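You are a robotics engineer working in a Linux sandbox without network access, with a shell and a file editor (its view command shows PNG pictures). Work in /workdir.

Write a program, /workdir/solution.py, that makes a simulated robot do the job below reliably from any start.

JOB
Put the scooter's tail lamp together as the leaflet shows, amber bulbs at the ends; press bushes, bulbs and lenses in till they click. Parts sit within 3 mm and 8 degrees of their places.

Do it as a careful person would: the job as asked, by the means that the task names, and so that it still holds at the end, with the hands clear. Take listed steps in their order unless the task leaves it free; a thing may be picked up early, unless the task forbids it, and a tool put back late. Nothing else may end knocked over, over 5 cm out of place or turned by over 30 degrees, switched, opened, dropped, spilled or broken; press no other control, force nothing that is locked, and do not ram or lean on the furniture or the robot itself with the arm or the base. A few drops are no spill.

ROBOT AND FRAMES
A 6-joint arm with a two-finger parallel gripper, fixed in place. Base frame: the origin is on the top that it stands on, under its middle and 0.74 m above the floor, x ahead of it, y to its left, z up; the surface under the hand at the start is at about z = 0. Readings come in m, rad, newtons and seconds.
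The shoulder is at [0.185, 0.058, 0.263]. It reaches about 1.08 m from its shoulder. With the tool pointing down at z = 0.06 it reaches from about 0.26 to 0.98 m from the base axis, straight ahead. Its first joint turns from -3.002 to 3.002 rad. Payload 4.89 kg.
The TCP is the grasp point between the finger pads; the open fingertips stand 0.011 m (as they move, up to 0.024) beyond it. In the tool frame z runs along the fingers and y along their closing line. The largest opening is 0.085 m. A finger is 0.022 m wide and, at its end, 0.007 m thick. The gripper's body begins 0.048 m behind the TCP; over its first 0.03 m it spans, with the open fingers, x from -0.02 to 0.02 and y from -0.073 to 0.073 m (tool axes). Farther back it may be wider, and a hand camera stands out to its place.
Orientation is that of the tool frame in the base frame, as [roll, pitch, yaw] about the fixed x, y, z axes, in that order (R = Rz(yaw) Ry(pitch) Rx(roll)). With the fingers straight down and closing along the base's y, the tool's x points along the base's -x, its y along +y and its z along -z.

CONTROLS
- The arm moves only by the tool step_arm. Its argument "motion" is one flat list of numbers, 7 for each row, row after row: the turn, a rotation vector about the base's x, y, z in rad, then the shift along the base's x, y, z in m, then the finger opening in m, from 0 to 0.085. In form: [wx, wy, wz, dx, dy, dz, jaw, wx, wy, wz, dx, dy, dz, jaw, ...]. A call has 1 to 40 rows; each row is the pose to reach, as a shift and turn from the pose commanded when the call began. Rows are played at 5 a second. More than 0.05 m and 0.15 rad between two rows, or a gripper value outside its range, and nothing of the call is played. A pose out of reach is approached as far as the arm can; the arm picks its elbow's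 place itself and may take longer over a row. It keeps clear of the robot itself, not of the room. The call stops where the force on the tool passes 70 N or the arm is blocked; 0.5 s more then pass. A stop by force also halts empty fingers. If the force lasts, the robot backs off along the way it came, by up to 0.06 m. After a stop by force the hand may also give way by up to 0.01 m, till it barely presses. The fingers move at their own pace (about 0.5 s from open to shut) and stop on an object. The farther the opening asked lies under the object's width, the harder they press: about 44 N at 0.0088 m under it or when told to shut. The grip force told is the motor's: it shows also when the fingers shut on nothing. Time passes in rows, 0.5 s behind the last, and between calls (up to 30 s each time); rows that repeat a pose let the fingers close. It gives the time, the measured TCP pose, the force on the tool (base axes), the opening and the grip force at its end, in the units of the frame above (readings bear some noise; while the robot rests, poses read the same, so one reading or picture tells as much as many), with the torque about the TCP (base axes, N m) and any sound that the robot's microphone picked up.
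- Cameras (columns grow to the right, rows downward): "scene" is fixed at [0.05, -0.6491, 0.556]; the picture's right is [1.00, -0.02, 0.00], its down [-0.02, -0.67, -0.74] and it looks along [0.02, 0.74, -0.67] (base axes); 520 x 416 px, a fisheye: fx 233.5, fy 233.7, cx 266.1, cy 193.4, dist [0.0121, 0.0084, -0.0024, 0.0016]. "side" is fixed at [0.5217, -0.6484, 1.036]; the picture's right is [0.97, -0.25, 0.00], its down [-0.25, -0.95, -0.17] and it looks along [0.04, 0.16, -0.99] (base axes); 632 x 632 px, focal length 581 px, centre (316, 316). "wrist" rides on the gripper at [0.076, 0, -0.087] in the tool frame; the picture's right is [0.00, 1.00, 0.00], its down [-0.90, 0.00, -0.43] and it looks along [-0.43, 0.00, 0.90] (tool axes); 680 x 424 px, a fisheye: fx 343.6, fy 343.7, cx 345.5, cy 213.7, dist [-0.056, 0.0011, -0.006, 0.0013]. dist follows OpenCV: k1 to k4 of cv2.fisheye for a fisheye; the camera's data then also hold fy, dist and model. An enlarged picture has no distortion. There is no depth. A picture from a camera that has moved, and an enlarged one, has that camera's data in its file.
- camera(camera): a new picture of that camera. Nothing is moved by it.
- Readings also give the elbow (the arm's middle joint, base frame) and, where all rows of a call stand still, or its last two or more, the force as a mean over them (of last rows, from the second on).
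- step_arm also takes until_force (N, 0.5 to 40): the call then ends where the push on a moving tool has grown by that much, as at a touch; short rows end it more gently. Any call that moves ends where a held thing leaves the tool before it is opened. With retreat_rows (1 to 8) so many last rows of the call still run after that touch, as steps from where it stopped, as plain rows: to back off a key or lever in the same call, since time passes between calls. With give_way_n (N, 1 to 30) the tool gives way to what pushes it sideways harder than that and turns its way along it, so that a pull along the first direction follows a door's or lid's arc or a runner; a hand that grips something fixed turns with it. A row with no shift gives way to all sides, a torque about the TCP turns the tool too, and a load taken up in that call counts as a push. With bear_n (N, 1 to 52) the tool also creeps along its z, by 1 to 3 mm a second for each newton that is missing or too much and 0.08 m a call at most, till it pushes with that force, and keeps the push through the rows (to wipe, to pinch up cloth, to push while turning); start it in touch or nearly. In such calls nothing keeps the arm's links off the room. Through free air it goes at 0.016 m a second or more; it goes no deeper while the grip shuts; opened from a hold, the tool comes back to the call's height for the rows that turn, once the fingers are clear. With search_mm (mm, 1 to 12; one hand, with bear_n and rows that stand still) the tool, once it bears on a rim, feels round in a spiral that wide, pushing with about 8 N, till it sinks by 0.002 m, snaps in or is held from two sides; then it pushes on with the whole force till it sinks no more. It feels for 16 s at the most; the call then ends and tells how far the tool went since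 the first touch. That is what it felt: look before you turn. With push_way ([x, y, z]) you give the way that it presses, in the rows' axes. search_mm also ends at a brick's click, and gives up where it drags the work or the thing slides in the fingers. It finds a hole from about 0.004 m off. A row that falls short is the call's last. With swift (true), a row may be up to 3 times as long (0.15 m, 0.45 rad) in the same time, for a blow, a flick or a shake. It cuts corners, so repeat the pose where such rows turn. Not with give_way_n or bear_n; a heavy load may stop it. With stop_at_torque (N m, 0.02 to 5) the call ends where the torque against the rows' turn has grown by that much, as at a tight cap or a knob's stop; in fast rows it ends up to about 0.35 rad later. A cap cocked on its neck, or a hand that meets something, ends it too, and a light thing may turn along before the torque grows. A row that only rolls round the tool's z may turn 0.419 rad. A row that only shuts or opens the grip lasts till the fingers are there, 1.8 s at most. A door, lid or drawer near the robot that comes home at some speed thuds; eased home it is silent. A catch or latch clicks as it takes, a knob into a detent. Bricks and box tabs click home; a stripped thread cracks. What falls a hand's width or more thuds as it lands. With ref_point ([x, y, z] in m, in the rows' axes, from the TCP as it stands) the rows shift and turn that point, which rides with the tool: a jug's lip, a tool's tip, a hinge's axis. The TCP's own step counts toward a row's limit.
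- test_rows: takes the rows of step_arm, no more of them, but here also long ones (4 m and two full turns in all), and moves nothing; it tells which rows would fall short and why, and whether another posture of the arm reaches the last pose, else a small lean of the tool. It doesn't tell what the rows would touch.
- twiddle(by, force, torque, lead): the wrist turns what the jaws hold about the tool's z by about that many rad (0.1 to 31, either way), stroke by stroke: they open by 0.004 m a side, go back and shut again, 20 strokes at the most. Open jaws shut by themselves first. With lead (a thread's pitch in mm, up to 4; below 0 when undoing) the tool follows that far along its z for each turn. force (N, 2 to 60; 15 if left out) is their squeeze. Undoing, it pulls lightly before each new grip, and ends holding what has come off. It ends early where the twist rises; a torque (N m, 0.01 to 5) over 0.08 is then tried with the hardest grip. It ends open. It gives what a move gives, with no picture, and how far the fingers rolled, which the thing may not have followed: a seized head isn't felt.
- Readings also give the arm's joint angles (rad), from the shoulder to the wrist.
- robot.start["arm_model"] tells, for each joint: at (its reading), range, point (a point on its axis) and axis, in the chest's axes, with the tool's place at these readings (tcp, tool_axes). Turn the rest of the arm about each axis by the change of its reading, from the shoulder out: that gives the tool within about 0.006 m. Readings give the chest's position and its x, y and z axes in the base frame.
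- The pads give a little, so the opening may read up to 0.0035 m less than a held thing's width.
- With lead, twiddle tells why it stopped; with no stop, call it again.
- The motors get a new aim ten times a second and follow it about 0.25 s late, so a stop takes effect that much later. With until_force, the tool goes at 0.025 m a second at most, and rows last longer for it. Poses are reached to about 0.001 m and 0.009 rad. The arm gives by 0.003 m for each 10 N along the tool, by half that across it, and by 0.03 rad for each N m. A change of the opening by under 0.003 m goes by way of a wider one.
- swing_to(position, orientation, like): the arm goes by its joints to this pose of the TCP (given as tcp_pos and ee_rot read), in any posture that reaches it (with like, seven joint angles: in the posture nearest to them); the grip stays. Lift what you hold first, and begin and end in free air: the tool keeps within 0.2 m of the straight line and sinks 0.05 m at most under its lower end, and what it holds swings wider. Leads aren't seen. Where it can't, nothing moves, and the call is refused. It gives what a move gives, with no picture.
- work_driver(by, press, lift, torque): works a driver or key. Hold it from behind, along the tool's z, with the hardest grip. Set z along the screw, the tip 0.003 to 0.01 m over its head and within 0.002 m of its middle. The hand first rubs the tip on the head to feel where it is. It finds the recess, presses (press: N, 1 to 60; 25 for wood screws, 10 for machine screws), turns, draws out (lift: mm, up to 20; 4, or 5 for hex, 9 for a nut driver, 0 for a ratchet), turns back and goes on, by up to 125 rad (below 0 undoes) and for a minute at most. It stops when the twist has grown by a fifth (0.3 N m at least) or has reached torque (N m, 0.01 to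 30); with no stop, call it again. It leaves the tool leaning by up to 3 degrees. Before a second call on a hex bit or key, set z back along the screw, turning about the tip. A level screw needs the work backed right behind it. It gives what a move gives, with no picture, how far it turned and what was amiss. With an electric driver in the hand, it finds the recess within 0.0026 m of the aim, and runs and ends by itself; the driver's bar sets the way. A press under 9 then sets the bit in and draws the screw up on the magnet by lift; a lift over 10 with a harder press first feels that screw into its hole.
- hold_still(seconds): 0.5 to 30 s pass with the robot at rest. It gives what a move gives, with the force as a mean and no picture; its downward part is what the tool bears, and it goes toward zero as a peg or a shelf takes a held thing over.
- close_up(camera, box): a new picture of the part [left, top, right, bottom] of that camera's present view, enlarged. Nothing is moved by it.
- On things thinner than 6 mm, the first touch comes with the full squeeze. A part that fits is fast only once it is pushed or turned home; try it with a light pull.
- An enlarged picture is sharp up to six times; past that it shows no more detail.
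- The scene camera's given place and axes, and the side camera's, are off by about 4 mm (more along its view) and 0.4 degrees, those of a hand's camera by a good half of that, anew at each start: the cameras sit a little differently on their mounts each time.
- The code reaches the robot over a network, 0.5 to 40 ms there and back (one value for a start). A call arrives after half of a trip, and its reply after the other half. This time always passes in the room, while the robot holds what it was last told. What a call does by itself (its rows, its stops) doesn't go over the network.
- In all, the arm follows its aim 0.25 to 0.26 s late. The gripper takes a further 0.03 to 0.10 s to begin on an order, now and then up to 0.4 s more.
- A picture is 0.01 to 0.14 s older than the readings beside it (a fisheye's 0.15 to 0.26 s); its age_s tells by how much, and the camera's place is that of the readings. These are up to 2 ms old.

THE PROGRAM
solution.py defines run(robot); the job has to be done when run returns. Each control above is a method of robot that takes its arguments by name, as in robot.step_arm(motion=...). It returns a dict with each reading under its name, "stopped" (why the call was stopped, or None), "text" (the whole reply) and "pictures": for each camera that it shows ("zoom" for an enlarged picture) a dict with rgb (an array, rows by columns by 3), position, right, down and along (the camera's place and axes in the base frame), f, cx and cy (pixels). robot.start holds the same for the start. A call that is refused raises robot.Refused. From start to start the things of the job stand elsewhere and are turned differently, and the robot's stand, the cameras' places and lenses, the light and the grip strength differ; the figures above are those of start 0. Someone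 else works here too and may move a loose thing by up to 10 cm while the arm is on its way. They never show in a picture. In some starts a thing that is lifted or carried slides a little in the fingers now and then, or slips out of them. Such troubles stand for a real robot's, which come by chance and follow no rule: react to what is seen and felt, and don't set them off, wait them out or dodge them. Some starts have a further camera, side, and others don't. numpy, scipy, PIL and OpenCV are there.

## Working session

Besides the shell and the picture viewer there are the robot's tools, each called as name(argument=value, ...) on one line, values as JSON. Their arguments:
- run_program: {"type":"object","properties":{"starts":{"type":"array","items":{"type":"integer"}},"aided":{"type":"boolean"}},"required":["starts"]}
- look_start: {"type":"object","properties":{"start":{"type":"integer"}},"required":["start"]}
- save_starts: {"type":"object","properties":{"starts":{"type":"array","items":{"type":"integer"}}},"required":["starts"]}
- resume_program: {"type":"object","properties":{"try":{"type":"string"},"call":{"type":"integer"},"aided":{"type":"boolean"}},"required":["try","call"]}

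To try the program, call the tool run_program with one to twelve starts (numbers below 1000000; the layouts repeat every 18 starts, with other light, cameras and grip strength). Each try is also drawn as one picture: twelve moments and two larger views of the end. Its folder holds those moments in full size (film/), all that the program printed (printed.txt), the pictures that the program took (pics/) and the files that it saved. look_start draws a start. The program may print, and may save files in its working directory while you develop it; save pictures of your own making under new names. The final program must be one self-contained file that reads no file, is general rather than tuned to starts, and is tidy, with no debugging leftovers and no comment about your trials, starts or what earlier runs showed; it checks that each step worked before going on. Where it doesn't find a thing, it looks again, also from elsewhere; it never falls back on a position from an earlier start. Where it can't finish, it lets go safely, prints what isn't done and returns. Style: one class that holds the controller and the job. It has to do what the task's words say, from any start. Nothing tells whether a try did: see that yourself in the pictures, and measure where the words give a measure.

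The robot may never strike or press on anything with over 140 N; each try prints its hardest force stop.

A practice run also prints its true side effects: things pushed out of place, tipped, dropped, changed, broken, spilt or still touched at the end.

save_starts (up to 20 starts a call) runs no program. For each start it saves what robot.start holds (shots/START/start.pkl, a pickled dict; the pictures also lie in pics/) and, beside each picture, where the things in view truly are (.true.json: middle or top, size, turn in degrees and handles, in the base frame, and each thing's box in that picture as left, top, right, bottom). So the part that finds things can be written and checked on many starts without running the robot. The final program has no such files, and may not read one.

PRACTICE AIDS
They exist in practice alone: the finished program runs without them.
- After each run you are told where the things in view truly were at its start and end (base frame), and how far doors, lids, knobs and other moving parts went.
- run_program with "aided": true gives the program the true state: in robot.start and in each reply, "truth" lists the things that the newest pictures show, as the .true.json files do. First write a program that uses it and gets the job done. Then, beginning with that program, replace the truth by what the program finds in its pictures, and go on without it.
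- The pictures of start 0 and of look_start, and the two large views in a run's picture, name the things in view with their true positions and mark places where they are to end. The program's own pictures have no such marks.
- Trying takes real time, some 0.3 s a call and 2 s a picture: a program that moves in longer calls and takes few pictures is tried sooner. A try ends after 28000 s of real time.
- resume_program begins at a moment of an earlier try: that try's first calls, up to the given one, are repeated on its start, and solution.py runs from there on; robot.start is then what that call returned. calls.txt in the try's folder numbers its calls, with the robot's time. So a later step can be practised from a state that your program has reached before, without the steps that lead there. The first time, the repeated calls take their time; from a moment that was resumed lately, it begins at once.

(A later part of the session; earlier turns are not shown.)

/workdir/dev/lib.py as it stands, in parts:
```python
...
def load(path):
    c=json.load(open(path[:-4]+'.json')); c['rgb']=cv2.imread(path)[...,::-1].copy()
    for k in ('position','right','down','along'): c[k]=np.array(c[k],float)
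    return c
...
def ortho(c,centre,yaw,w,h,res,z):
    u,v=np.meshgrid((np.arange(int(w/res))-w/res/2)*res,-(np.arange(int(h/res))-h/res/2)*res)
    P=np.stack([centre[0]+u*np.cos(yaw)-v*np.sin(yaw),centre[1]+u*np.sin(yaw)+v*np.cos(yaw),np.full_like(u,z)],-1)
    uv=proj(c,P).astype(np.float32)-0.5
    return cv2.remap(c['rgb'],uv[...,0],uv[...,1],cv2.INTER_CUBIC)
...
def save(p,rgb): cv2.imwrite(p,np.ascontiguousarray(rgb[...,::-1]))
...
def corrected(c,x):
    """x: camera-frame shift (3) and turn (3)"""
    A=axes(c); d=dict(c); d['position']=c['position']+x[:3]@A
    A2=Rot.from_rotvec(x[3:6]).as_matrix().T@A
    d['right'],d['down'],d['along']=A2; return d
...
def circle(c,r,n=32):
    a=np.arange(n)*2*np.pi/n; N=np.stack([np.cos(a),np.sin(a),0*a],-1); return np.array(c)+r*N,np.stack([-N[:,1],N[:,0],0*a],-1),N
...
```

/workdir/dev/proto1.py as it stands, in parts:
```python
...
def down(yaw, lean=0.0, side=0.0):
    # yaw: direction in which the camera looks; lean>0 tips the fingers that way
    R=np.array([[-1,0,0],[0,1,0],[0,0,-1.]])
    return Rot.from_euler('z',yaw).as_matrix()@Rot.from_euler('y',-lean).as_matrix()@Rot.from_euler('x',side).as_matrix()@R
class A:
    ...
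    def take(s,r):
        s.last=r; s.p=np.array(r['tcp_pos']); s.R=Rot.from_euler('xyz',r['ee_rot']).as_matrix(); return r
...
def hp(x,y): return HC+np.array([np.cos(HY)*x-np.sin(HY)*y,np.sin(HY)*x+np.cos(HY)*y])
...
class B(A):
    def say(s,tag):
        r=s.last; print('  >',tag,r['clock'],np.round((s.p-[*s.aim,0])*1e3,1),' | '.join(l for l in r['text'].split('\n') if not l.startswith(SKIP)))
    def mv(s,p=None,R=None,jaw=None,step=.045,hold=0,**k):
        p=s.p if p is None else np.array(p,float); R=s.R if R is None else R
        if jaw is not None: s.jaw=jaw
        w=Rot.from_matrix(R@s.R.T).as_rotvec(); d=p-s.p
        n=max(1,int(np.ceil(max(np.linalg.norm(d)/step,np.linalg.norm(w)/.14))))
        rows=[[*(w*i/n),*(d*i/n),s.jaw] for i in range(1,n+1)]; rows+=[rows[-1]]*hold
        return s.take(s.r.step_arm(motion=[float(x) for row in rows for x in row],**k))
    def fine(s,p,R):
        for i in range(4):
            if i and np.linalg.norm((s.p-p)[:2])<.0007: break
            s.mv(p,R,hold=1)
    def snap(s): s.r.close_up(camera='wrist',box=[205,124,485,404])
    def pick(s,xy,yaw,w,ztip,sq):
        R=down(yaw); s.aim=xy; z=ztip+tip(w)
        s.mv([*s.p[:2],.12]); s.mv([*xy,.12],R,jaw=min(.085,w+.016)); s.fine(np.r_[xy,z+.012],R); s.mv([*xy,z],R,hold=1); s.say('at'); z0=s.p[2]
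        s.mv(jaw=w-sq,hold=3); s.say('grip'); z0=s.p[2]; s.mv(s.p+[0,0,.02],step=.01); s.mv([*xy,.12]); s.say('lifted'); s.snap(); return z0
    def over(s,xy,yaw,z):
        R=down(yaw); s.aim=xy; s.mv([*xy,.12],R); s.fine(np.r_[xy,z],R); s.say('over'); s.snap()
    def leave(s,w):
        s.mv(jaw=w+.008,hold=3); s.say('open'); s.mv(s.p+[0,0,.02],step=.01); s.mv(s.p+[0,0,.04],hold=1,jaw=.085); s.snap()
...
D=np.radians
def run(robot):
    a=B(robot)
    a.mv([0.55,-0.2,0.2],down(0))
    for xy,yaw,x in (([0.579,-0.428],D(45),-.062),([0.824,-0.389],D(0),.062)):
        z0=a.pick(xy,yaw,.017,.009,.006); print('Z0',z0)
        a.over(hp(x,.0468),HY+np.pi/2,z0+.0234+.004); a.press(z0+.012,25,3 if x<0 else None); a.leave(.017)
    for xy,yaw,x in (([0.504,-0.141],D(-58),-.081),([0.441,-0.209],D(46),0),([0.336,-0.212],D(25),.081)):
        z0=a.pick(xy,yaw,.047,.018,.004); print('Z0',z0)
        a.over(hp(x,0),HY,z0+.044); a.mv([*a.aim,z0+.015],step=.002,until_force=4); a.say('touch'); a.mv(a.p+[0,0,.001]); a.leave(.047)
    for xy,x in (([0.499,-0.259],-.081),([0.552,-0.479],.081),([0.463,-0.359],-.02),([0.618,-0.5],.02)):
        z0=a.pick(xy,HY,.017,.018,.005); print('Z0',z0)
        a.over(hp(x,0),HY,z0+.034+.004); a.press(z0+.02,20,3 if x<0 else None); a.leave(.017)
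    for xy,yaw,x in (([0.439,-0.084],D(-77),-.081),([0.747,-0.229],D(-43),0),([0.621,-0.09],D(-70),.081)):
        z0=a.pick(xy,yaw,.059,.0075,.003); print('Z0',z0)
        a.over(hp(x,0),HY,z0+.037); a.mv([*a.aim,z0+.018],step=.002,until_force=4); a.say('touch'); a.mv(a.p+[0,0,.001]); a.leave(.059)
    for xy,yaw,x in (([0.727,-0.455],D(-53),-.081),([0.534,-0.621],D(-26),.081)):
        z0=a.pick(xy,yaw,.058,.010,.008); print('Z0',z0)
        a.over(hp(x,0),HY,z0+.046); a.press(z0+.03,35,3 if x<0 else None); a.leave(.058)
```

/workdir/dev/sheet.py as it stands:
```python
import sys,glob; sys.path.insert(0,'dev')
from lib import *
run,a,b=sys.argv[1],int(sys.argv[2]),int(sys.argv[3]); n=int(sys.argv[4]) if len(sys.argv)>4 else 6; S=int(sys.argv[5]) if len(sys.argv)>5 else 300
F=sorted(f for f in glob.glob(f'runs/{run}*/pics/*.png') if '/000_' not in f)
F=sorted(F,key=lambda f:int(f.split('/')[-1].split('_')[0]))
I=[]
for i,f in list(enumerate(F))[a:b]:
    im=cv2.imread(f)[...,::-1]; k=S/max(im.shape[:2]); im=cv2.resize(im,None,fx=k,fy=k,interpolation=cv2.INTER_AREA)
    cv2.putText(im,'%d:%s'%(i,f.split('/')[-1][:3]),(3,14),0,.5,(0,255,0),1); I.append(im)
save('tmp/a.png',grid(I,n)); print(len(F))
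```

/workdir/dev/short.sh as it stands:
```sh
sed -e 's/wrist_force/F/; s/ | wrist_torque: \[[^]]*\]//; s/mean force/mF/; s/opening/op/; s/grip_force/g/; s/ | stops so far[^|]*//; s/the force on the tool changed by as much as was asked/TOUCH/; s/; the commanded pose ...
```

View /workdir/tmp/a.png

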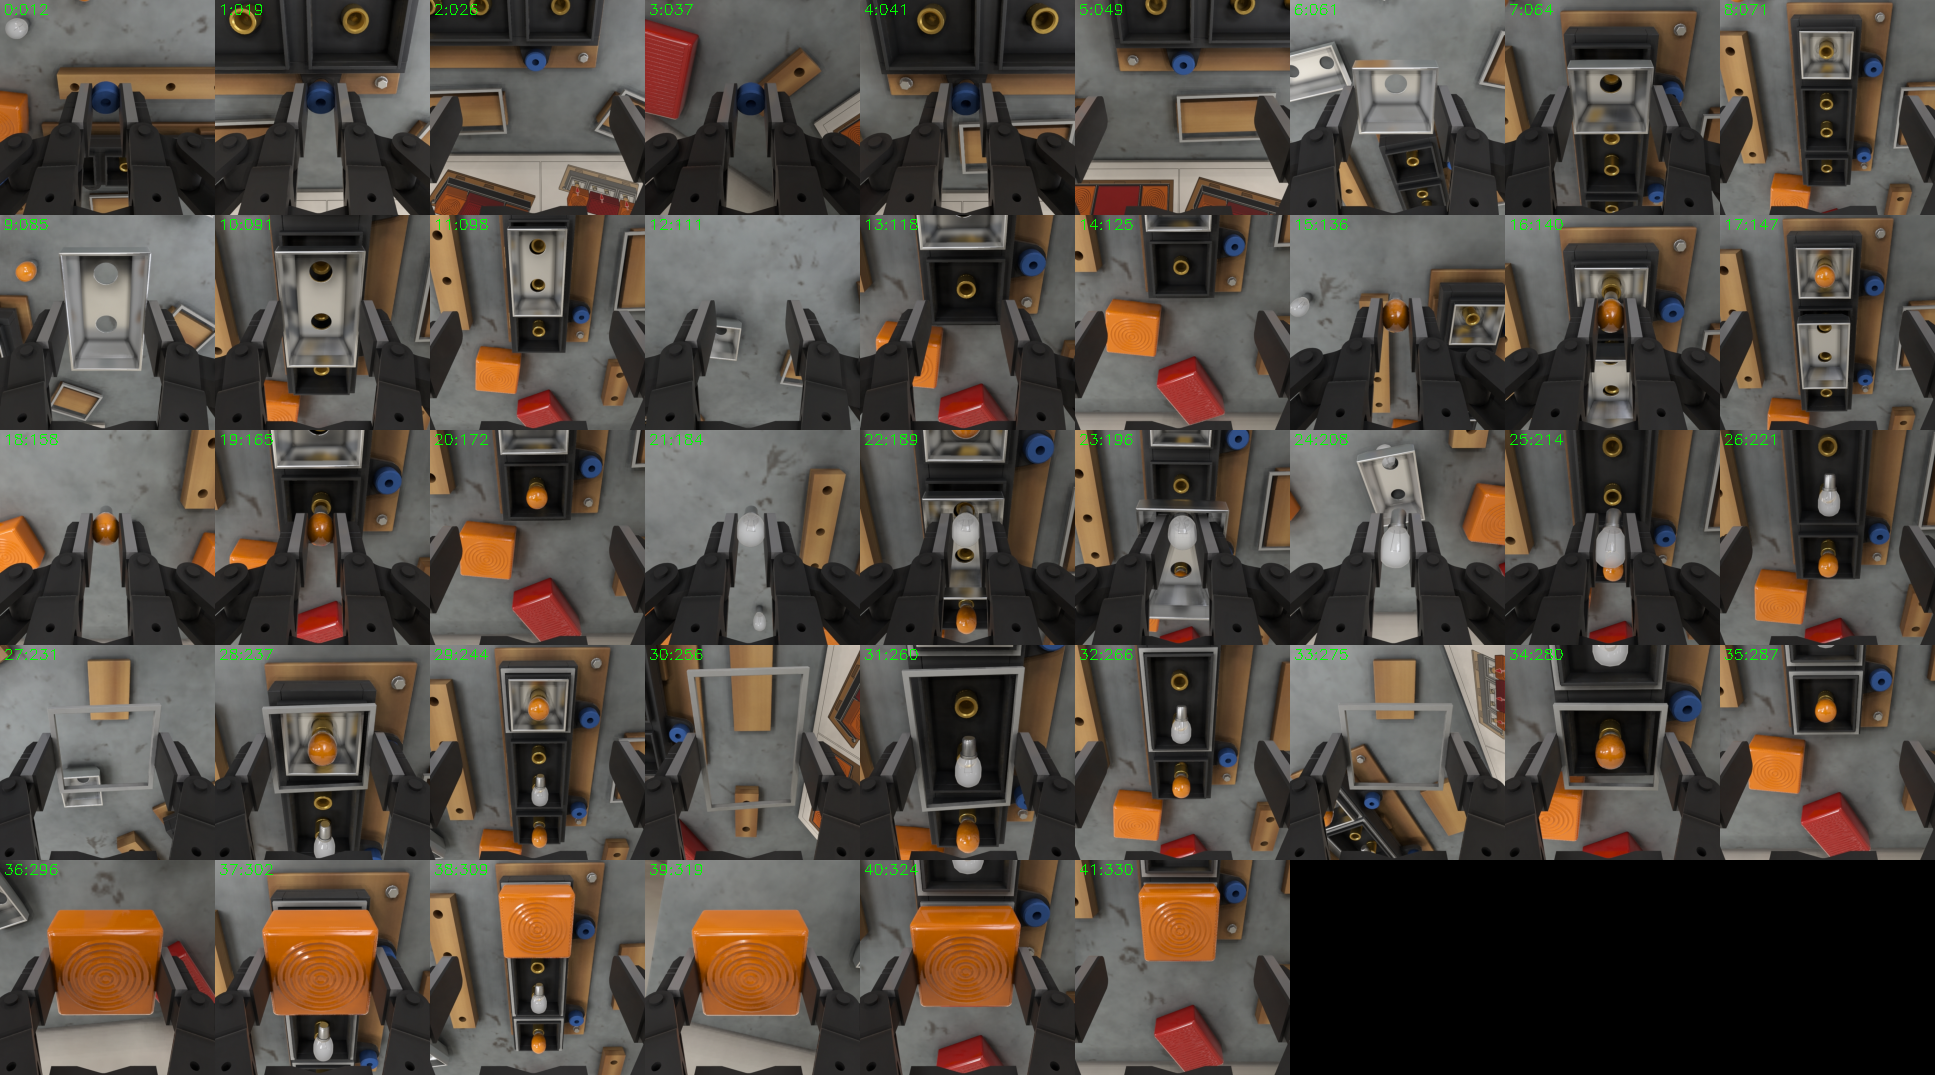

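```bash
cd /workdir; python3 - <<'E'
s=open('dev/proto1.py').read()
s=s[:s.index('def run(robot)')]
s=s.replace("s.say('grip'); z0=s.p[2];","s.say('grip'); z0=s.p[2]; o=s.R.T@(np.r_[xy,0]-s.p*[1,1,0]); s.off=np.array([o[0],0,0]);")
s+='''
def probe(a,tag,xy,yaw,z0,ztop,zlow,offs):
    R=down(yaw); c=xy-(R@a.off)[:2]; a.over(c,yaw,z0+ztop); out=[]
    e=np.array([np.cos(HY),np.sin(HY)]); n=np.array([-e[1],e[0]])
    for ox,oy in offs:
        q=c+(ox*e+oy*n)*1e-3
        a.mv([*q,z0+ztop],R,hold=1); p1=a.p.copy()
        r=a.mv([*a.p[:2],z0+zlow],step=.0015,until_force=3)
        d=(a.p[:2]-c)*1e3; d1=(p1[:2]-c)*1e3
        out.append('(%.1f,%.1f>%.1f,%.1f) z%.1f%s%s'%(d1@e,d1@n,d@e,d@n,(a.p[2]-z0)*1e3,'T' if r['stopped'] else '',r.get('heard','')))
        a.mv([*a.p[:2],z0+ztop],step=.005)
    print('PROBE',tag,'  '.join(out)); a.fine(np.r_[c,z0+ztop],R)
def steps(a,tag,z0,dz,n,fmax=25):
    out=[]
    for i in range(n):
        r=a.take(a.r.step_arm(motion=[0,0,0,0,0,dz,a.jaw]*3)); F=r.get('mean force',r['wrist_force'])
        out.append('z%.1f F%.1f,%.1f,%.1f %s'%((a.p[2]-z0)*1e3,*F,r.get('heard','')))
        if abs(F[2])>fmax: break
    print('STEPS',tag,' | '.join(out))
OF=[(x,0) for x in(-3,-2,-1,0,1,2,3)]+[(0,x) for x in(-3,-2,-1,1,2,3)]
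def run(robot):
    a=B(robot)
    a.mv([0.55,-0.2,0.2],down(0))
    z0=a.pick([0.579,-0.428],D(45),.017,.009,.006)
    probe(a,'bush',hp(-.062,.0468),HY+np.pi/2,z0,.026,.0195,OF)
    a.mv(a.p-[0,0,.004]); steps(a,'bush in',z0,-.001,14); steps(a,'bush out',z0,.001,20); a.snap()
    a.fine(np.r_[a.aim,z0+.022],a.R); steps(a,'bush in',z0,-.001,14); a.leave(.017)
    z0=a.pick([0.504,-0.141],D(-58),.047,.019,.006)
    probe(a,'refl',hp(-.081,0),HY,z0,.043,.025,OF)
    a.mv([*a.aim,z0+.036],step=.002);a.mv(hold=7,bear_n=8,search_mm=2); a.say('search'); print(a.p[2]-z0); a.leave(.047)
    z0=a.pick([0.499,-0.259],HY,.017,.018,.005)
    probe(a,'bulb',hp(-.081,0),HY,z0,.037,.029,OF)
    a.mv(a.p-[0,0,.005]); steps(a,'bulb in',z0,-.001,16,18); steps(a,'bulb out',z0,.001,20); a.snap()
    a.fine(np.r_[a.aim,z0+.031],a.R); steps(a,'bulb in',z0,-.001,16,18); a.leave(.017)
    z0=a.pick([0.439,-0.084],D(-77),.059,.0085,.004)-.009
    probe(a,'seal',hp(-.081,0),HY,z0,.047,.036,OF)
    a.mv([*a.aim,z0+.042],step=.002);a.mv(hold=7,bear_n=8,search_mm=2); a.say('search'); print(a.p[2]-z0); a.leave(.059)
    z0=a.pick([0.727,-0.455],D(-53),.058,.010,.008)
    probe(a,'lens',hp(-.081,0),HY,z0,.048,.039,OF)
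    a.mv(a.p-[0,0,.004]); steps(a,'lens in',z0,-.001,18,30); steps(a,'lens out',z0,.001,26); a.snap()
    a.fine(np.r_[a.aim,z0+.043],a.R); steps(a,'lens in',z0,-.001,18,30); a.leave(.058)
'''
open('dev/proto2.py','w').write(s); open('solution.py','w').write(s)
E
```

```text
(no output)
```

run_program(starts=[3], aided=true)

```text
start 3: the program ran to its end; ended at 547 s after 482 calls; force stops 0; side effects: none; picture: runs/010_start3/film.png
truly, at the start (base frame, m): square reflector middle [0.504, -0.141, 0.012], turned -148.0 degrees; square grey seal middle [0.439, -0.084, 0.011], turned -77.0 degrees; long reflector middle [0.441, -0.209, 0.012], turned 46.0 degrees; long grey seal middle [0.747, -0.229, 0.011], turned -43.0 degrees; square reflector middle [0.336, -0.212, 0.012], turned 25.0 degrees; square grey seal middle [0.621, -0.09, 0.011], turned -70.0 degrees; amber lens middle [0.727, -0.455, 0.014], turned -53.0 degrees; amber flasher bulb middle [0.499, -0.259, 0.017], turned 166.0 degrees; red lens middle [0.855, -0.485, 0.014], turned 162.0 degrees; clear stop bulb middle [0.618, -0.5, 0.017], turned -16.0 degrees; clear stop bulb middle [0.463, -0.359, 0.017], turned 38.0 degrees; amber lens middle [0.534, -0.621, 0.014], turned 154.0 degrees; amber flasher bulb middle [0.552, -0.479, 0.017], turned -92.0 degrees; blue mounting bush middle [0.579, -0.428, 0.009], turned -67.0 degrees; blue mounting bush middle [0.824, -0.389, 0.009], turned 32.0 degrees; black pickup middle [0.437, 0.055, 0.014], turned -37.0 degrees
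truly, at the end (base frame, m): square reflector middle [0.592, -0.241, 0.032], turned -135.0 degrees; square grey seal middle [0.447, -0.082, 0.011], turned -80.0 degrees; long reflector middle [0.441, -0.209, 0.012], turned 46.0 degrees; long grey seal middle [0.747, -0.229, 0.011], turned -43.0 degrees; square reflector middle [0.336, -0.212, 0.012], turned 25.0 degrees; square grey seal middle [0.621, -0.09, 0.011], turned -70.0 degrees; amber lens middle [0.693, -0.482, 0.014], turned -54.0 degrees; amber flasher bulb middle [0.592, -0.241, 0.041], turned 167.0 degrees; red lens middle [0.855, -0.485, 0.014], turned 162.0 degrees; clear stop bulb middle [0.618, -0.5, 0.017], turned -16.0 degrees; clear stop bulb middle [0.463, -0.359, 0.017], turned 38.0 degrees; amber lens middle [0.534, -0.621, 0.014], turned 154.0 degrees; amber flasher bulb middle [0.552, -0.479, 0.017], turned -92.0 degrees; blue mounting bush middle [0.639, -0.221, 0.024], turned -72.0 degrees; blue mounting bush middle [0.824, -0.389, 0.009], turned 32.0 degrees; bulb holder block middle [0.579, -0.369, 0.009], turned -45.0 degrees
, -0.08] | opening: 0.0768 | grip_force: 9.6
  > grip 415.7 [ 0.5 -1.2 36.6] wrist_force: [-4.9, -1.2, 14.9] | mean force: [-4.34, -1.66, 16.9] | wrist_torque: [-0.24, 0.4, -0.06] | opening: 0.0537 | grip_force: 5.2
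  > lifted 418.1 [ -0.8   1.6 120. ] wrist_force: [-0.1, -0.1, -0.1] | wrist_torque: [-0.01, -0.02, -0.03] | opening: 0.0499 | grip_force: 0.1
  > over 423.7 [-0.8  0.9 84. ] wrist_force: [-0.4, 0.4, 1.4] | wrist_torque: [0.01, -0.04, -0.02] | opening: 0.0499 | grip_force: 0.1
PROBE lens (-2.4,0.1>-3.8,1.0) z38.4  (-1.8,0.3>-1.8,0.2) z39.1  (-0.7,-0.3>-0.3,0.8) z38.9  (-0.5,0.0>-0.7,0.7) z39.1  (1.7,0.0>1.7,-0.4) z38.7  (1.5,-0.4>2.4,0.4) z38.7  (2.9,-0.3>3.4,-1.2) z38.8  (-0.6,-3.0>-1.7,-2.7) z39.5  (0.2,-2.2>0.5,-4.1) z39.0  (-0.3,-0.3>0.3,-0.6) z38.1  (0.8,0.2>0.4,0.4) z38.7  (0.2,1.6>0.7,1.1) z39.8  (0.5,2.8>0.7,2.9) z39.2
STEPS lens in z43.8 F0.2,-0.0,-0.2  | z42.8 F0.1,-0.0,-0.0  | z41.3 F0.1,0.0,0.0  | z40.7 F-0.2,0.3,0.1  | z39.1 F0.1,-0.1,-0.1  | z37.6 F0.2,-0.2,-0.2  | z36.6 F-0.2,-0.1,0.0  | z35.4 F-0.0,0.0,0.2  | z35.4 F-0.0,0.1,-0.2  | z34.8 F0.1,-0.1,0.0  | z33.5 F-0.1,-0.0,-0.1  | z32.6 F0.1,0.0,0.0  | z31.7 F-0.1,0.4,-0.2  | z30.3 F0.1,-0.1,-0.1  | z29.4 F-0.3,-0.1,-0.1  | z28.5 F0.1,-0.1,0.0  | z27.6 F-0.2,0.4,-0.0  | z26.5 F0.3,0.1,-0.1 
STEPS lens out z27.5 F0.1,0.1,0.1  | z29.5 F-0.1,-0.1,0.0  | z30.5 F0.1,0.0,-0.1  | z30.5 F0.1,-0.2,0.0  | z31.3 F-0.1,0.1,0.0  | z32.1 F-0.0,-0.3,0.2  | z33.3 F-0.3,-0.4,0.2  | z34.2 F-0.3,0.1,0.3  | z35.2 F-0.1,0.1,-0.1  | z36.5 F-0.3,-0.2,0.2  | z37.5 F-0.0,0.2,-0.2  | z38.5 F-0.3,0.3,0.0  | z39.6 F-0.0,0.2,-0.1  | z39.5 F0.2,0.1,0.1  | z40.4 F0.2,0.1,-0.2  | z42.4 F-0.0,0.0,-0.1  | z43.9 F-0.1,0.2,0.3  | z45.0 F0.0,0.1,0.1  | z45.4 F-0.1,-0.0,-0.1  | z46.4 F-0.0,0.4,-0.1  | z48.1 F-0.5,0.1,0.2  | z48.9 F0.2,0.3,-0.2  | z49.8 F0.0,0.1,0.0  | z50.8 F-0.1,-0.2,-0.1  | z51.7 F0.1,-0.2,-0.3  | z51.7 F0.0,0.0,-0.0 
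STEPS lens in z42.8 F0.0,-0.2,-0.1  | z41.8 F0.2,0.2,0.3  | z40.8 F0.1,0.1,-0.3  | z39.8 F0.1,0.2,-0.3  | z39.8 F0.1,0.3,0.1  | z38.3 F0.1,-0.2,0.2  | z37.3 F0.3,-0.1,0.2  | z36.4 F0.0,-0.1,-0.1  | z35.3 F0.1,-0.0,0.2  | z33.9 F-0.1,0.3,0.2  | z33.0 F-0.1,0.2,0.1  | z31.3 F0.1,0.3,0.2  | z30.2 F-0.1,0.0,0.0  | z30.2 F-0.1,0.1,-0.1  | z29.2 F0.3,-0.0,0.0  | z28.3 F-0.2,-0.2,0.1  | z26.0 F-0.1,0.0,0.1  | z25.2 F0.1,-0.1,-0.0 
  > open 545.5 [ 0.7 -0.7 61.8] wrist_force: [0.4, 0.0, -0.5] | mean force: [0.22, 0.29, 0.0] | wrist_torque: [0.03, 0.0, 0.0] | opening: 0.0662 | grip_force: 0.0
```

```bash
cd /workdir; sh dev/short.sh runs/010_start3/printed.txt | grep -v -e '> lifted' -e '> over' -e ' lens ' | cut -c1-900
```

```text
  > at 10.7 [ 0.9  0.3 33. ] F: [0.4, 0.4, 0.2] | op: 0.0331 | g: 0.1
  > grip 12.2 [ 0.9  0.4 33. ] F: [0.2, -0.4, -0.3] | mF: [0.07, 0.08, 0.14] | op: 0.0178 | g: 37.4
PROBE bush (-2.7,-0.3>-1.9,-1.0) z22.9T  (-2.1,-1.0>-1.3,0.2) z22.9T  (-0.9,-0.1>-1.8,0.7) z23.0T  (0.3,0.4>-0.1,0.9) z19.3  (1.1,-0.8>0.8,-0.8) z22.9T  (1.5,0.3>1.1,0.3) z22.4T  (3.4,0.4>2.2,0.5) z23.1T  (0.5,-2.9>0.4,-2.8) z23.0T  (-0.1,-2.0>-0.2,-1.7) z22.9T  (0.3,-1.0>0.5,-1.0) z23.0T  (-0.3,0.6>0.2,1.1) z20.5  (0.5,2.2>-1.1,2.5) z23.0T  (0.4,1.9>0.7,1.0) z21.8T
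STEPS bush in z21.1 F0.5,0.4,0.1  | z21.0 F1.1,0.5,0.0  | z19.4 F-0.8,0.3,-0.4  | z18.3 F-0.2,0.3,0.2  | z17.1 F-2.5,0.8,-0.1  | z16.3 F-1.1,2.0,0.6  | z16.1 F-1.4,3.3,2.3  | z16.1 F-0.8,1.2,2.8  | z15.0 F-1.6,2.1,3.1 snap | z14.9 F-1.8,4.5,7.8  | z14.8 F-3.1,5.1,10.0  | z14.7 F-0.1,5.3,11.8  | z14.6 F-4.3,5.8,14.9  | z14.6 F-5.0,6.1,17.4 
STEPS bush out z14.6 F-4.4,5.5,15.1  | z14.6 F-4.3,5.6,15.5  | z14.6 F-2.9,2.1,9.8  | z14.6 F-2.4,1.8,7.3  | z14.6 F-0.7,0.9,3.2  | z14.6 F0.4,0.2,0.2  | z14.6 F0.6,-2.9,-2.4  | z14.6 F0.7,-0.5,-2.8  | z14.6 F4.5,-1.1,-6.1  | z14.6 F1.5,-1.3,-8.1  | z19.8 F0.7,0.4,0.0 pop | z20.4 F0.6,0.6,-0.3  | z21.6 F0.1,0.3,-0.1  | z22.6 F0.1,-0.3,-0.1  | z23.3 F0.0,0.0,-0.0  | z23.2 F0.1,-0.3,-0.0  | z25.3 F0.0,-0.1,-0.0  | z26.2 F0.0,0.3,-0.1  | z27.3 F-0.1,-0.1,-0.1  | z28.3 F-0.2,0.1,-0.2 
STEPS bush in z21.6 F0.7,0.9,1.5  | z19.5 F1.9,1.3,0.8  | z18.4 F0.7,0.9,-0.0  | z16.7 F0.2,0.1,0.0  | z16.0 F0.4,2.6,0.5  | z16.1 F3.0,1.0,0.0  | z15.7 F0.7,0.2,1.8  | z14.5 F4.6,0.1,2.1 snap | z14.5 F3.0,2.6,4.9  | z14.5 F1.5,4.0,9.8  | z14.5 F0.9,4.2,12.4  | z14.5 F-0.0,1.9,14.2  | z14.5 F-0.2,4.7,14.5  | z14.5 F-4.1,6.1,17.6 
  > open 120.4 [ 0.8  0.6 47.4] F: [0.4, -0.5, 0.6] | mF: [-0.06, -0.21, -0.06] | op: 0.0253 | g: 0.0
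  > at 131.6 [-1.5  0.3 40.6] F: [1.3, 0.6, 0.0] | op: 0.0632 | g: 0.0
  > grip 133.1 [-1.4  0.3 40.9] F: [-0.5, 0.1, 0.7] | mF: [-0.15, 0.05, 0.17] | op: 0.0468 | g: 29.3
PROBE refl (-2.8,-0.7>-3.9,-1.5) z34.0T  (-3.2,-0.7>-1.9,0.7) z34.0T  (-1.1,-0.4>-1.1,-0.8) z34.1T  (-0.7,-0.1>0.4,0.5) z32.6T  (0.4,0.5>0.6,1.0) z34.1T  (2.2,-1.1>2.8,-2.2) z34.1T  (3.6,0.2>3.9,0.0) z34.0T  (-0.9,-3.6>-1.2,-2.9) z34.0T  (0.1,-1.6>0.2,-3.1) z33.8T  (-0.7,-2.3>-1.4,-1.0) z34.2T  (0.0,0.5>0.5,-0.8) z34.0T  (-0.2,2.9>-0.0,3.1) z33.9T  (-0.2,2.5>0.4,2.6) z34.1T
  > search 202.3 [ 0.   0.1 61.6] F: [-0.6, -1.0, 0.1] | mF: [-0.3, 0.19, 4.54] | op: 0.0468 | g: 28.8 | went: [0.0006, -0.0001, -0.0133] | stopped in row 8: it sank and bears again, or is held from two sides
0.020700000000000003
  > open 203.8 [ 0.   0.1 61.6] F: [0.4, 0.6, -0.2] | mF: [0.0, -0.02, -0.06] | op: 0.0546 | g: 0.1
  > at 210.7 [ 0.4  0.7 42.2] F: [-0.4, 0.6, -0.7] | op: 0.0326 | g: 0.1
  > grip 212.2 [ 0.4  0.6 42.4] F: [0.2, -0.6, -0.2] | mF: [-0.12, 0.02, 0.08] | op: 0.0163 | g: 22.7
PROBE bulb (-2.8,0.2>-2.5,0.5) z34.0T  (-2.7,0.3>-2.9,0.5) z34.2T  (-1.5,-0.7>-0.3,-0.1) z30.8T  (0.2,-0.3>0.5,0.1) z29.1  (1.2,-0.9>1.2,-1.7) z33.9T  (3.4,-0.4>3.6,-0.5) z33.9T  (2.6,0.4>3.9,0.1) z34.0T  (-0.0,-3.4>-0.1,-1.0) z33.1T  (0.0,-2.2>0.2,-2.4) z33.8T  (0.2,-0.3>0.4,-0.2) z29.3  (-0.0,0.7>-0.9,-0.0) z28.9  (0.2,1.1>1.1,1.9) z33.6T  (-0.2,3.3>-0.4,3.3) z34.1T
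STEPS bulb in z30.7 F0.4,0.2,-0.1  | z28.9 F0.1,-0.2,0.1  | z28.2 F0.0,-0.1,-0.2  | z28.2 F0.1,-0.1,-0.3  | z27.1 F-0.3,-0.1,0.0  | z25.4 F1.2,0.1,0.2  | z24.8 F2.7,1.4,0.8  | z24.8 F2.6,1.6,0.7  | z23.7 F1.3,3.7,2.3 snap | z23.7 F2.4,3.7,4.7  | z23.7 F-0.8,4.1,8.2  | z23.7 F-1.1,4.2,8.1  | z23.7 F0.6,4.9,12.5  | z23.7 F-0.2,5.1,14.5  | z23.7 F0.2,5.3,14.5  | z23.6 F-3.6,3.2,16.9 
STEPS bulb out z23.6 F-3.1,5.1,14.9  | z23.6 F0.4,4.8,11.9  | z23.6 F0.6,4.8,11.8  | z23.6 F0.9,2.1,8.9  | z23.6 F1.9,3.9,7.1  | z23.6 F2.4,3.9,4.5  | z23.6 F3.0,3.5,2.2  | z23.6 F4.1,2.4,-0.4  | z23.6 F4.4,-0.5,-3.1  | z25.5 F2.1,-0.1,-0.0 pop | z26.4 F1.4,2.0,-0.4  | z27.7 F0.3,0.6,-0.2  | z28.6 F-0.1,-0.3,-0.1  | z29.9 F2.5,0.2,-0.2  | z29.8 F2.5,0.6,-0.2  | z30.7 F1.4,0.0,-0.4  | z33.3 F1.5,0.0,0.9  | z34.1 F0.2,-0.1,0.1  | z34.9 F0.1,0.1,0.3  | z34.9 F0.1,0.1,-0.2 
STEPS bulb in z31.1 F0.2,-0.5,-0.3  | z29.5 F-0.1,0.1,-0.5  | z28.6 F-0.1,-0.1,-0.1  | z27.8 F1.0,-0.4,-0.2  | z26.5 F1.0,-0.4,-0.1  | z25.9 F2.7,-0.4,0.4  | z25.1 F3.1,-0.2,0.4  | z24.5 F2.9,0.2,1.3  | z23.5 F5.0,0.4,1.2 snap | z23.5 F5.5,0.5,3.4  | z23.5 F2.0,1.1,6.7  | z23.5 F0.7,-1.1,8.5  | z23.5 F0.3,1.8,11.7  | z23.5 F-0.2,2.5,14.3  | z23.5 F-0.8,2.5,16.5  | z23.5 F-1.5,0.8,18.4 
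  > open 325.4 [ 0.1 -0.5 66.6] F: [0.6, -0.1, 0.0] | mF: [0.12, -0.14, 0.49] | op: 0.0245 | g: 0.0 | heard: pop
  > at 333.3 [-0.7 -0.8 27.7] F: [0.1, 0.9, -0.1] | op: 0.0752 | g: 0.1
  > grip 334.7 [-1.1 -0.9 27.3] F: [0.0, 0.2, -0.3] | mF: [-0.24, 0.33, 4.02] | op: 0.0551 | g: 0.1 | stopped in row 3: the held thing left the tool
PROBE seal (-3.7,0.5>-4.1,0.7) z35.8T  (-2.6,-0.7>-3.2,-0.9) z36.1  (-1.2,-0.5>-0.7,-0.1) z36.5  (0.5,-0.3>-0.1,-1.5) z36.8  (0.7,0.3>0.5,-0.0) z36.3  (2.0,-0.5>2.0,-0.8) z35.7  (2.5,0.5>1.9,-0.5) z36.6  (-0.3,-2.4>-0.2,-2.1) z40.4T  (0.1,-2.0>-1.2,-1.3) z37.3T  (-0.0,-0.8>-0.3,-1.1) z36.9  (0.0,0.4>0.5,0.8) z36.5  (-0.2,1.4>-0.9,1.7) z35.6T  (0.3,3.1>0.2,3.5) z41.4T
  > search 404.0 [-1.7 -0.9 53.6] F: [-0.9, -1.7, 0.3] | mF: [-0.05, 0.83, 7.29] | op: 0.0559 | g: 6.8 | went: [-0.0021, -0.0013, -0.0001] | stopped in row 8: it sank and bears again, or is held from two sides
0.0353
  > open 405.5 [-1.6 -0.9 53.5] F: [1.5, 1.2, -0.8] | mF: [-0.14, -0.08, 0.26] | op: 0.067 | g: 0.0
  > at 413.7 [-0.2 -1.4 39. ] F: [-7.2, -1.3, 18.6] | op: 0.0768 | g: 9.6
  > grip 415.7 [ 0.5 -1.2 36.6] F: [-4.9, -1.2, 14.9] | mF: [-4.34, -1.66, 16.9] | op: 0.0537 | g: 5.2
  > open 545.5 [ 0.7 -0.7 61.8] F: [0.4, 0.0, -0.5] | mF: [0.22, 0.29, 0.0] | op: 0.0662 | g: 0.0
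```

```bash
cd /workdir; awk '$2>322 && $2<334' runs/010_start3/calls.txt; python3 - <<'E'
s=open('dev/proto2.py').read()
s=s[:s.index('def run(robot)')]
s+='''
def find(a,name,xy):
    a.mv([*a.p[:2],.12]); a.mv([*xy,.12],down(np.arctan2(xy[1],xy[0])))
    for k in range(2):
        T=[t for t in a.r.camera(camera='wrist')['truth'] if t['name']==name]; t=min(T,key=lambda t:np.hypot(*(np.array(t['centre'][:2])-xy)))
        xy=t['centre'][:2]; print('FOUND',t); a.mv([*xy,.075])
    return xy,D((t['yaw']+90)%180-90)
def toppress(a,xy,yaw,ztop,F=8):
    a.aim=xy; a.mv([*xy,ztop+.05],down(yaw)); a.mv(jaw=0.002,hold=3); a.fine(np.r_[xy,ztop+.0244+.004],down(yaw))
    a.mv([*xy,ztop+.0244-.006],step=.001,until_force=F); a.say('top'); a.mv(hold=3,bear_n=F); a.say('top bear'); a.mv(a.p+[0,0,.02],step=.005); a.say('top up')
def run(robot):
    a=B(robot)
    toppress(a,hp(-.081,0),HY,.057)
    toppress(a,hp(-.081,0),HY,.057)
    xy,yaw=find(a,'square grey seal',[0.439,-0.084])
    z0=a.pick(xy,yaw,.059,.006,.004)-.009
    probe(a,'seal',hp(-.081,0),HY,z0,.047,.038,OF)
    a.mv([*a.aim,z0+.046],step=.002);a.mv(hold=7,bear_n=8,search_mm=2); a.say('search'); print(a.p[2]-z0); a.leave(.059)
    xy,yaw=find(a,'amber lens',[0.727,-0.455])
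    z0=a.pick(xy,yaw,.058,.010,.008)
    probe(a,'lens',hp(-.081,0),HY,z0,.048,.0385,OF)
    a.mv(a.p-[0,0,.004]); steps(a,'lens in',z0,-.001,14,20); steps(a,'lens out',z0,.001,20); a.snap()
    for k in range(3):
        a.fine(np.r_[a.aim+[.0008*k,0],z0+.046],down(HY)); a.mv(hold=7,bear_n=12,search_mm=2); a.say('search'); print(a.p[2]-z0)
        a.mv(jaw=.066,hold=3); a.say('open'); a.mv(jaw=.05,hold=3); a.say('shut'); a.mv(a.p+[0,0,.012],step=.002); a.say('pulled')
    a.mv(hold=7,bear_n=12,search_mm=2); a.say('search');a.leave(.058)
    toppress(a,hp(-.081,0),HY,.0645,15)
'''
open('dev/proto3.py','w').write(s); open('solution.py','w').write(s)
E
```

```text
292 323.1 s step_arm
293 325.4 s step_arm
294 326.6 s step_arm
295 327.5 s step_arm
296 327.5 s close_up
297 328.2 s step_arm
298 330.5 s step_arm
299 332.4 s step_arm
300 333.3 s step_arm
```

resume_program(try="010_start3", call=295, aided=true)

```text
start 3: the program ran to its end; ended at 579 s after 212 calls; force stops 0; side effects: none; picture: runs/011_start3/film.png
truly, at the start (base frame, m): square reflector middle [0.504, -0.141, 0.012], turned -148.0 degrees; square grey seal middle [0.439, -0.084, 0.011], turned -77.0 degrees; long reflector middle [0.441, -0.209, 0.012], turned 46.0 degrees; long grey seal middle [0.747, -0.229, 0.011], turned -43.0 degrees; square reflector middle [0.336, -0.212, 0.012], turned 25.0 degrees; square grey seal middle [0.621, -0.09, 0.011], turned -70.0 degrees; amber lens middle [0.727, -0.455, 0.014], turned -53.0 degrees; amber flasher bulb middle [0.499, -0.259, 0.017], turned 166.0 degrees; red lens middle [0.855, -0.485, 0.014], turned 162.0 degrees; clear stop bulb middle [0.618, -0.5, 0.017], turned -16.0 degrees; clear stop bulb middle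 [0.463, -0.359, 0.017], turned 38.0 degrees; amber lens middle [0.534, -0.621, 0.014], turned 154.0 degrees; amber flasher bulb middle [0.552, -0.479, 0.017], turned -92.0 degrees; blue mounting bush middle [0.579, -0.428, 0.009], turned -67.0 degrees; blue mounting bush middle [0.824, -0.389, 0.009], turned 32.0 degrees; black pickup middle [0.437, 0.055, 0.014], turned -37.0 degrees
truly, at the end (base frame, m): square reflector middle [0.592, -0.241, 0.032], turned -135.0 degrees; square grey seal middle [0.592, -0.241, 0.036], turned -45.0 degrees; long reflector middle [0.441, -0.209, 0.012], turned 46.0 degrees; long grey seal middle [0.747, -0.229, 0.011], turned -43.0 degrees; square reflector middle [0.336, -0.212, 0.012], turned 25.0 degrees; square grey seal middle [0.621, -0.09, 0.011], turned -70.0 degrees; amber lens middle [0.592, -0.241, 0.051], turned -45.0 degrees; amber flasher bulb middle [0.592, -0.241, 0.04], turned 167.0 degrees; red lens middle [0.855, -0.485, 0.014], turned 162.0 degrees; clear stop bulb middle [0.618, -0.5, 0.017], turned -16.0 degrees; clear stop bulb middle [0.463, -0.359, 0.017], turned 38.0 degrees; amber lens middle [0.534, -0.621, 0.014], turned 154.0 degrees; amber flasher bulb middle [0.552, -0.479, 0.017], turned -92.0 degrees; blue mounting bush middle [0.639, -0.221, 0.024], turned -72.0 degrees; blue mounting bush middle [0.824, -0.389, 0.009], turned 32.0 degrees; bulb holder block middle [0.579, -0.369, 0.009], turned -45.0 degrees
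s held from two sides; the commanded pose is now the measured one
0.0376
  > open 549.4 [ 0.1 -0.1 66.8] wrist_force: [-0.5, 0.5, 0.0] | mean force: [0.15, 0.03, 0.11] | wrist_torque: [0.02, 0.02, -0.01] | opening: 0.0656 | grip_force: 0.1
  > shut 550.9 [ 0.1 -0.2 67.1] wrist_force: [-0.7, 0.0, -0.4] | mean force: [-0.12, -0.1, 0.45] | wrist_torque: [0.02, -0.02, 0.01] | opening: 0.0579 | grip_force: 37.4
  > pulled 552.6 [ 0.  -0.3 78.7] wrist_force: [-0.2, 0.4, -0.2] | wrist_torque: [-0.03, 0.01, 0.01] | opening: 0.0579 | grip_force: 37.0 | heard: pop
  > search 557.4 [ 0.1  0.  67. ] wrist_force: [1.0, 3.3, 1.3] | mean force: [-2.9, 0.29, 3.74] | wrist_torque: [0.27, -0.2, -0.04] | opening: 0.0579 | grip_force: 37.3 | the tool went since the first touch: [-0.0007, -0.0002, -0.0008] | heard: snap | stopped in row 8: it sank and bears again, or is held from two sides; the commanded pose is now the measured one
0.037700000000000004
  > open 559.7 [ 0.   0.  66.6] wrist_force: [0.2, -0.3, -0.3] | mean force: [0.11, 0.17, -0.21] | wrist_torque: [-0.02, 0.02, 0.01] | opening: 0.066 | grip_force: 0.0
  > shut 561.2 [ 0.1  0.  66.9] wrist_force: [-0.1, -0.1, -0.2] | mean force: [-0.15, 0.3, 0.25] | wrist_torque: [0.02, -0.01, 0.01] | opening: 0.0578 | grip_force: 37.6
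  > pulled 563.0 [-0.6 -0.4 79. ] wrist_force: [0.6, -0.4, 0.0] | wrist_torque: [-0.02, 0.01, -0.01] | opening: 0.0578 | grip_force: 37.6 | heard: pop
  > search 565.3 [ 0.1  0.1 66.9] wrist_force: [-0.7, 0.7, 0.4] | mean force: [-0.35, 1.08, 4.55] | wrist_torque: [0.04, -0.04, 0.0] | opening: 0.0578 | grip_force: 37.2 | the tool went since the first touch: [0.0004, 0.0002, -0.0007] | heard: snap | stopped in row 8: it sank and bears again, or is held from two sides; the commanded pose is now the measured one
  > open 566.9 [ 0.1  0.1 66.9] wrist_force: [0.0, 0.2, -0.9] | mean force: [-0.05, 0.01, -0.09] | wrist_torque: [0.0, 0.02, -0.01] | opening: 0.0658 | grip_force: 0.1
  > top 575.9 [ 1.3  1.1 87.9] wrist_force: [0.8, -1.4, 9.0] | wrist_torque: [-0.03, 0.01, 0.01] | opening: 0.0 | grip_force: 28.0
  > top bear 577.2 [ 1.3  1.1 87.8] wrist_force: [-0.2, -0.3, 13.6] | mean force: [-0.38, -0.91, 14.28] | wrist_torque: [-0.02, 0.03, 0.0] | opening: 0.0 | grip_force: 27.9
  > top up 578.5 [ 1.1  1.2 90.5] wrist_force: [0.0, 0.4, 0.3] | wrist_torque: [-0.01, 0.03, 0.01] | opening: 0.0021 | grip_force: 0.1 | stopped in row 4: the held thing left the tool; the commanded pose is now the measured one
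```

```bash
cd /workdir; sh dev/short.sh runs/011_start3/printed.txt | grep -v -e '> lifted' -e '> over' -e '> at' | head -28| cut -c1-800; python3 dev/sheet.py 011 0 12 6 300
```

```text
  > top 335.2 [ 0.3  0.8 80.5] F: [0.2, 0.4, 1.6] | op: 0.0009 | g: 0.0 | heard: snap | stopped in row 9: TOUCH
  > top bear 336.5 [ 0.5  0.4 80.4] F: [-1.5, -0.4, 7.1] | mF: [-0.83, 0.85, 6.56] | op: 0.0001 | g: 8.7
  > top up 337.7 [ 0.1  0.3 83.4] F: [0.2, -1.0, 0.3] | op: 0.002 | g: 0.0 | stopped in row 4: the held thing left the tool
  > top 342.9 [-0.4  1.9 80.4] F: [0.0, 0.6, 1.0] | op: 0.002 | g: 0.0 | stopped in row 9: TOUCH
  > top bear 344.2 [ 0.   2.  80.2] F: [-0.2, 1.6, 8.2] | mF: [-0.64, 1.48, 6.6] | op: 0.0017 | g: 0.0
  > top up 345.8 [-0.3  0.4 96.3] F: [-0.4, 0.9, 0.6] | op: 0.0017 | g: 0.0
FOUND {'name': 'square grey seal', 'centre': [0.439, -0.084, 0.011], 'size': [0.059, 0.059, 0.003], 'yaw': -77.0, 'tilt': 0, 'foot_top_z': [0.009, 0.012]}
FOUND {'name': 'square grey seal', 'centre': [0.439, -0.084, 0.011], 'size': [0.059, 0.059, 0.003], 'yaw': -77.0, 'tilt': 0, 'foot_top_z': [0.009, 0.012]}
  > grip 358.1 [ 0.7 -0.4 25.6] F: [0.2, -0.2, 2.5] | mF: [-0.15, 0.02, 1.73] | op: 0.0592 | g: 20.1
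PROBE seal (-3.0,0.4>-3.1,1.4) z39.9  (-0.8,0.3>-2.2,0.7) z40.2T  (-1.2,-0.3>-0.9,-0.7) z40.3T  (-0.5,-0.3>-1.2,0.9) z40.1T  (0.9,-1.1>0.5,-0.3) z39.6T  (1.7,-0.5>2.1,0.1) z39.9T  (3.4,-0.0>2.8,-0.0) z43.6T  (-0.2,-2.7>0.8,-2.0) z40.4T  (-0.3,-1.0>0.5,-1.5) z40.1  (0.1,-0.4>-0.1,0.0) z37.0  (1.0,1.0>-0.0,1.9) z39.2T  (-0.2,1.8>-0.7,1.2) z39.1T  (0.7,1.9>0.9,1.3) z40.1T
  > search 421.4 [-0.3 -0.3 53.3] F: [-0.1, 0.7, 1.7] | mF: [-0.43, -0.34, 6.68] | op: 0.0592 | g: 20.0 | went: [-0.0004, -0.0009, 0.0] | stopped in row 8: it sank and bears again, or is held from two sides
0.036699999999999997
  > open 423.0 [-0.2 -0.2 53.3] F: [0.2, -0.1, 1.2] | mF: [0.23, 0.18, -0.05] | op: 0.067 | g: 0.0
FOUND {'name': 'amber lens', 'centre': [0.727, -0.455, 0.014], 'size': [0.058, 0.058, 0.027], 'yaw': -53.0, 'tilt': 0, 'foot_top_z': [0.0, 0.027]}
FOUND {'name': 'amber lens', 'centre': [0.727, -0.455, 0.014], 'size': [0.058, 0.058, 0.027], 'yaw': -53.0, 'tilt': 0, 'foot_top_z': [0.0, 0.027]}
  > grip 436.3 [-0.3  1.5 29.3] F: [0.0, -0.3, 1.0] | mF: [-0.17, 0.04, 0.0] | op: 0.0581 | g: 37.3
PROBE lens (-3.7,-0.1>-3.5,0.0) z39.9T  (-2.7,1.0>-3.1,0.5) z42.8T  (-1.0,0.0>-0.7,0.5) z39.1T  (-0.5,-0.2>-0.4,-0.3) z38.4  (1.1,0.6>0.7,-0.1) z39.8T  (1.9,0.5>1.1,0.2) z39.7T  (3.0,0.7>3.2,0.7) z40.1T  (-0.5,-2.0>-0.4,-2.1) z40.2T  (-0.4,-2.4>-0.4,-1.1) z40.2T  (0.3,-0.8>0.1,-0.5) z39.2  (-0.4,1.3>-0.4,0.1) z39.0  (0.1,2.1>0.4,1.4) z39.9T  (0.0,3.3>-0.1,3.8) z39.9T
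STEPS lens in z43.3 F0.0,-0.0,-0.3  | z41.7 F-0.0,-0.2,-0.0  | z40.5 F-0.2,-0.3,0.2  | z40.5 F0.1,-0.1,-0.1  | z39.7 F1.2,2.5,0.2  | z38.1 F0.2,2.5,2.3  | z37.1 F-0.5,3.5,3.4 snap | z37.1 F-1.1,5.0,5.7  | z37.1 F-1.7,2.3,7.6  | z37.1 F-2.1,5.8,10.7  | z37.1 F0.9,5.4,9.9  | z37.1 F0.2,9.2,13.2  | z37.1 F0.1,10.0,15.2  | z37.1 F-0.7,10.0,17.4 
STEPS lens out z37.1 F-0.4,6.4,14.7  | z37.1 F-2.9,6.8,13.3  | z37.1 F-2.2,6.0,11.1  | z37.1 F-1.9,5.2,8.3  | z37.1 F-1.0,4.7,5.5  | z37.1 F-0.7,4.9,5.8  | z37.1 F-0.0,1.3,0.7  | z37.1 F0.3,0.4,0.0  | z37.1 F0.5,-0.6,-2.8  | z37.1 F0.5,-0.6,-6.3  | z37.1 F0.5,-0.6,-8.9  | z42.0 F-0.1,-0.0,-0.4 pop | z42.8 F-0.0,-0.2,-0.5  | z44.2 F-0.1,-0.0,-0.2  | z45.0 F-0.4,-0.1,-0.1  | z45.9 F-0.1,0.1,-0.4  | z45.9 F-0.0,0.1,-0.5  | z47.3 F-0.1,-0.0,-0.3  | z48.2 F0.3,-0.1,0.1  | z49.2 F0.3,-0.2,-0.1 
  > search 539.9 [ 0.1  0.  66.5] F: [-0.1, -0.1, -0.3] | mF: [-1.2, 0.37, 4.23] | op: 0.0581 | g: 37.3 | went: [-0.0002, -0.0001, -0.0008] | heard: snap | stopped in row 8: it sank and bears again, or is held from two sides
0.037200000000000004
  > open 541.4 [ 0.1  0.  66.4] F: [0.2, 0.3, -0.5] | mF: [0.02, 0.1, -0.08] | op: 0.0654 | g: 0.1
  > shut 542.9 [ 0.1  0.  66.8] F: [-0.2, -0.2, -0.3] | mF: [-0.29, -0.23, 0.4] | op: 0.0581 | g: 37.3
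  > pulled 544.7 [ 0.   0.1 78.1] F: [-0.3, 0.7, 0.3] | op: 0.0581 | g: 37.2 | heard: pop
  > search 547.8 [ 0.1 -0.1 66.9] F: [-0.9, 0.5, 0.5] | mF: [-2.02, 1.03, 5.3] | op: 0.0581 | g: 37.1 | went: [-0.0006, 0.0001, -0.0008] | heard: snap | stopped in row 8: it sank and bears again, or is held from two sides
0.0376
  > open 549.4 [ 0.1 -0.1 66.8] F: [-0.5, 0.5, 0.0] | mF: [0.15, 0.03, 0.11] | op: 0.0656 | g: 0.1
  > shut 550.9 [ 0.1 -0.2 67.1] F: [-0.7, 0.0, -0.4] | mF: [-0.12, -0.1, 0.45] | op: 0.0579 | g: 37.4
11
```

```bash
cd /workdir; cat > dev/meas2.py <<'E'
import sys,glob; sys.path.insert(0,'dev')
from lib import *
x=np.load('dev/cal3.npy')
F=sorted(glob.glob('runs/007_start3/pics/*wrist.png'))[2:]
C=[corrected(load(f),x[:6]) for f in F]
ims=[c['rgb'] for c in (C[0],C[3])]
for c in (C[1],C[4]):
    im=ortho(c,x[6:8],x[8],1.02,0.636*1.3,0.0015,0)
    for k in range(-5,6):
        cv2.circle(im,(int(340+k*.1/.0015),im.shape[0]//2),2,(0,255,0),-1); cv2.circle(im,(340,int(im.shape[0]//2+k*.1/.0015)),2,(0,255,0),-1)
    ims.append(im)
a=np.hstack(ims[:2]); b=np.hstack(ims[2:]); save('tmp/a.png',np.vstack([a,b[:,:a.shape[1]]]))
E
python3 dev/meas2.py
```

```text
(no output)
```

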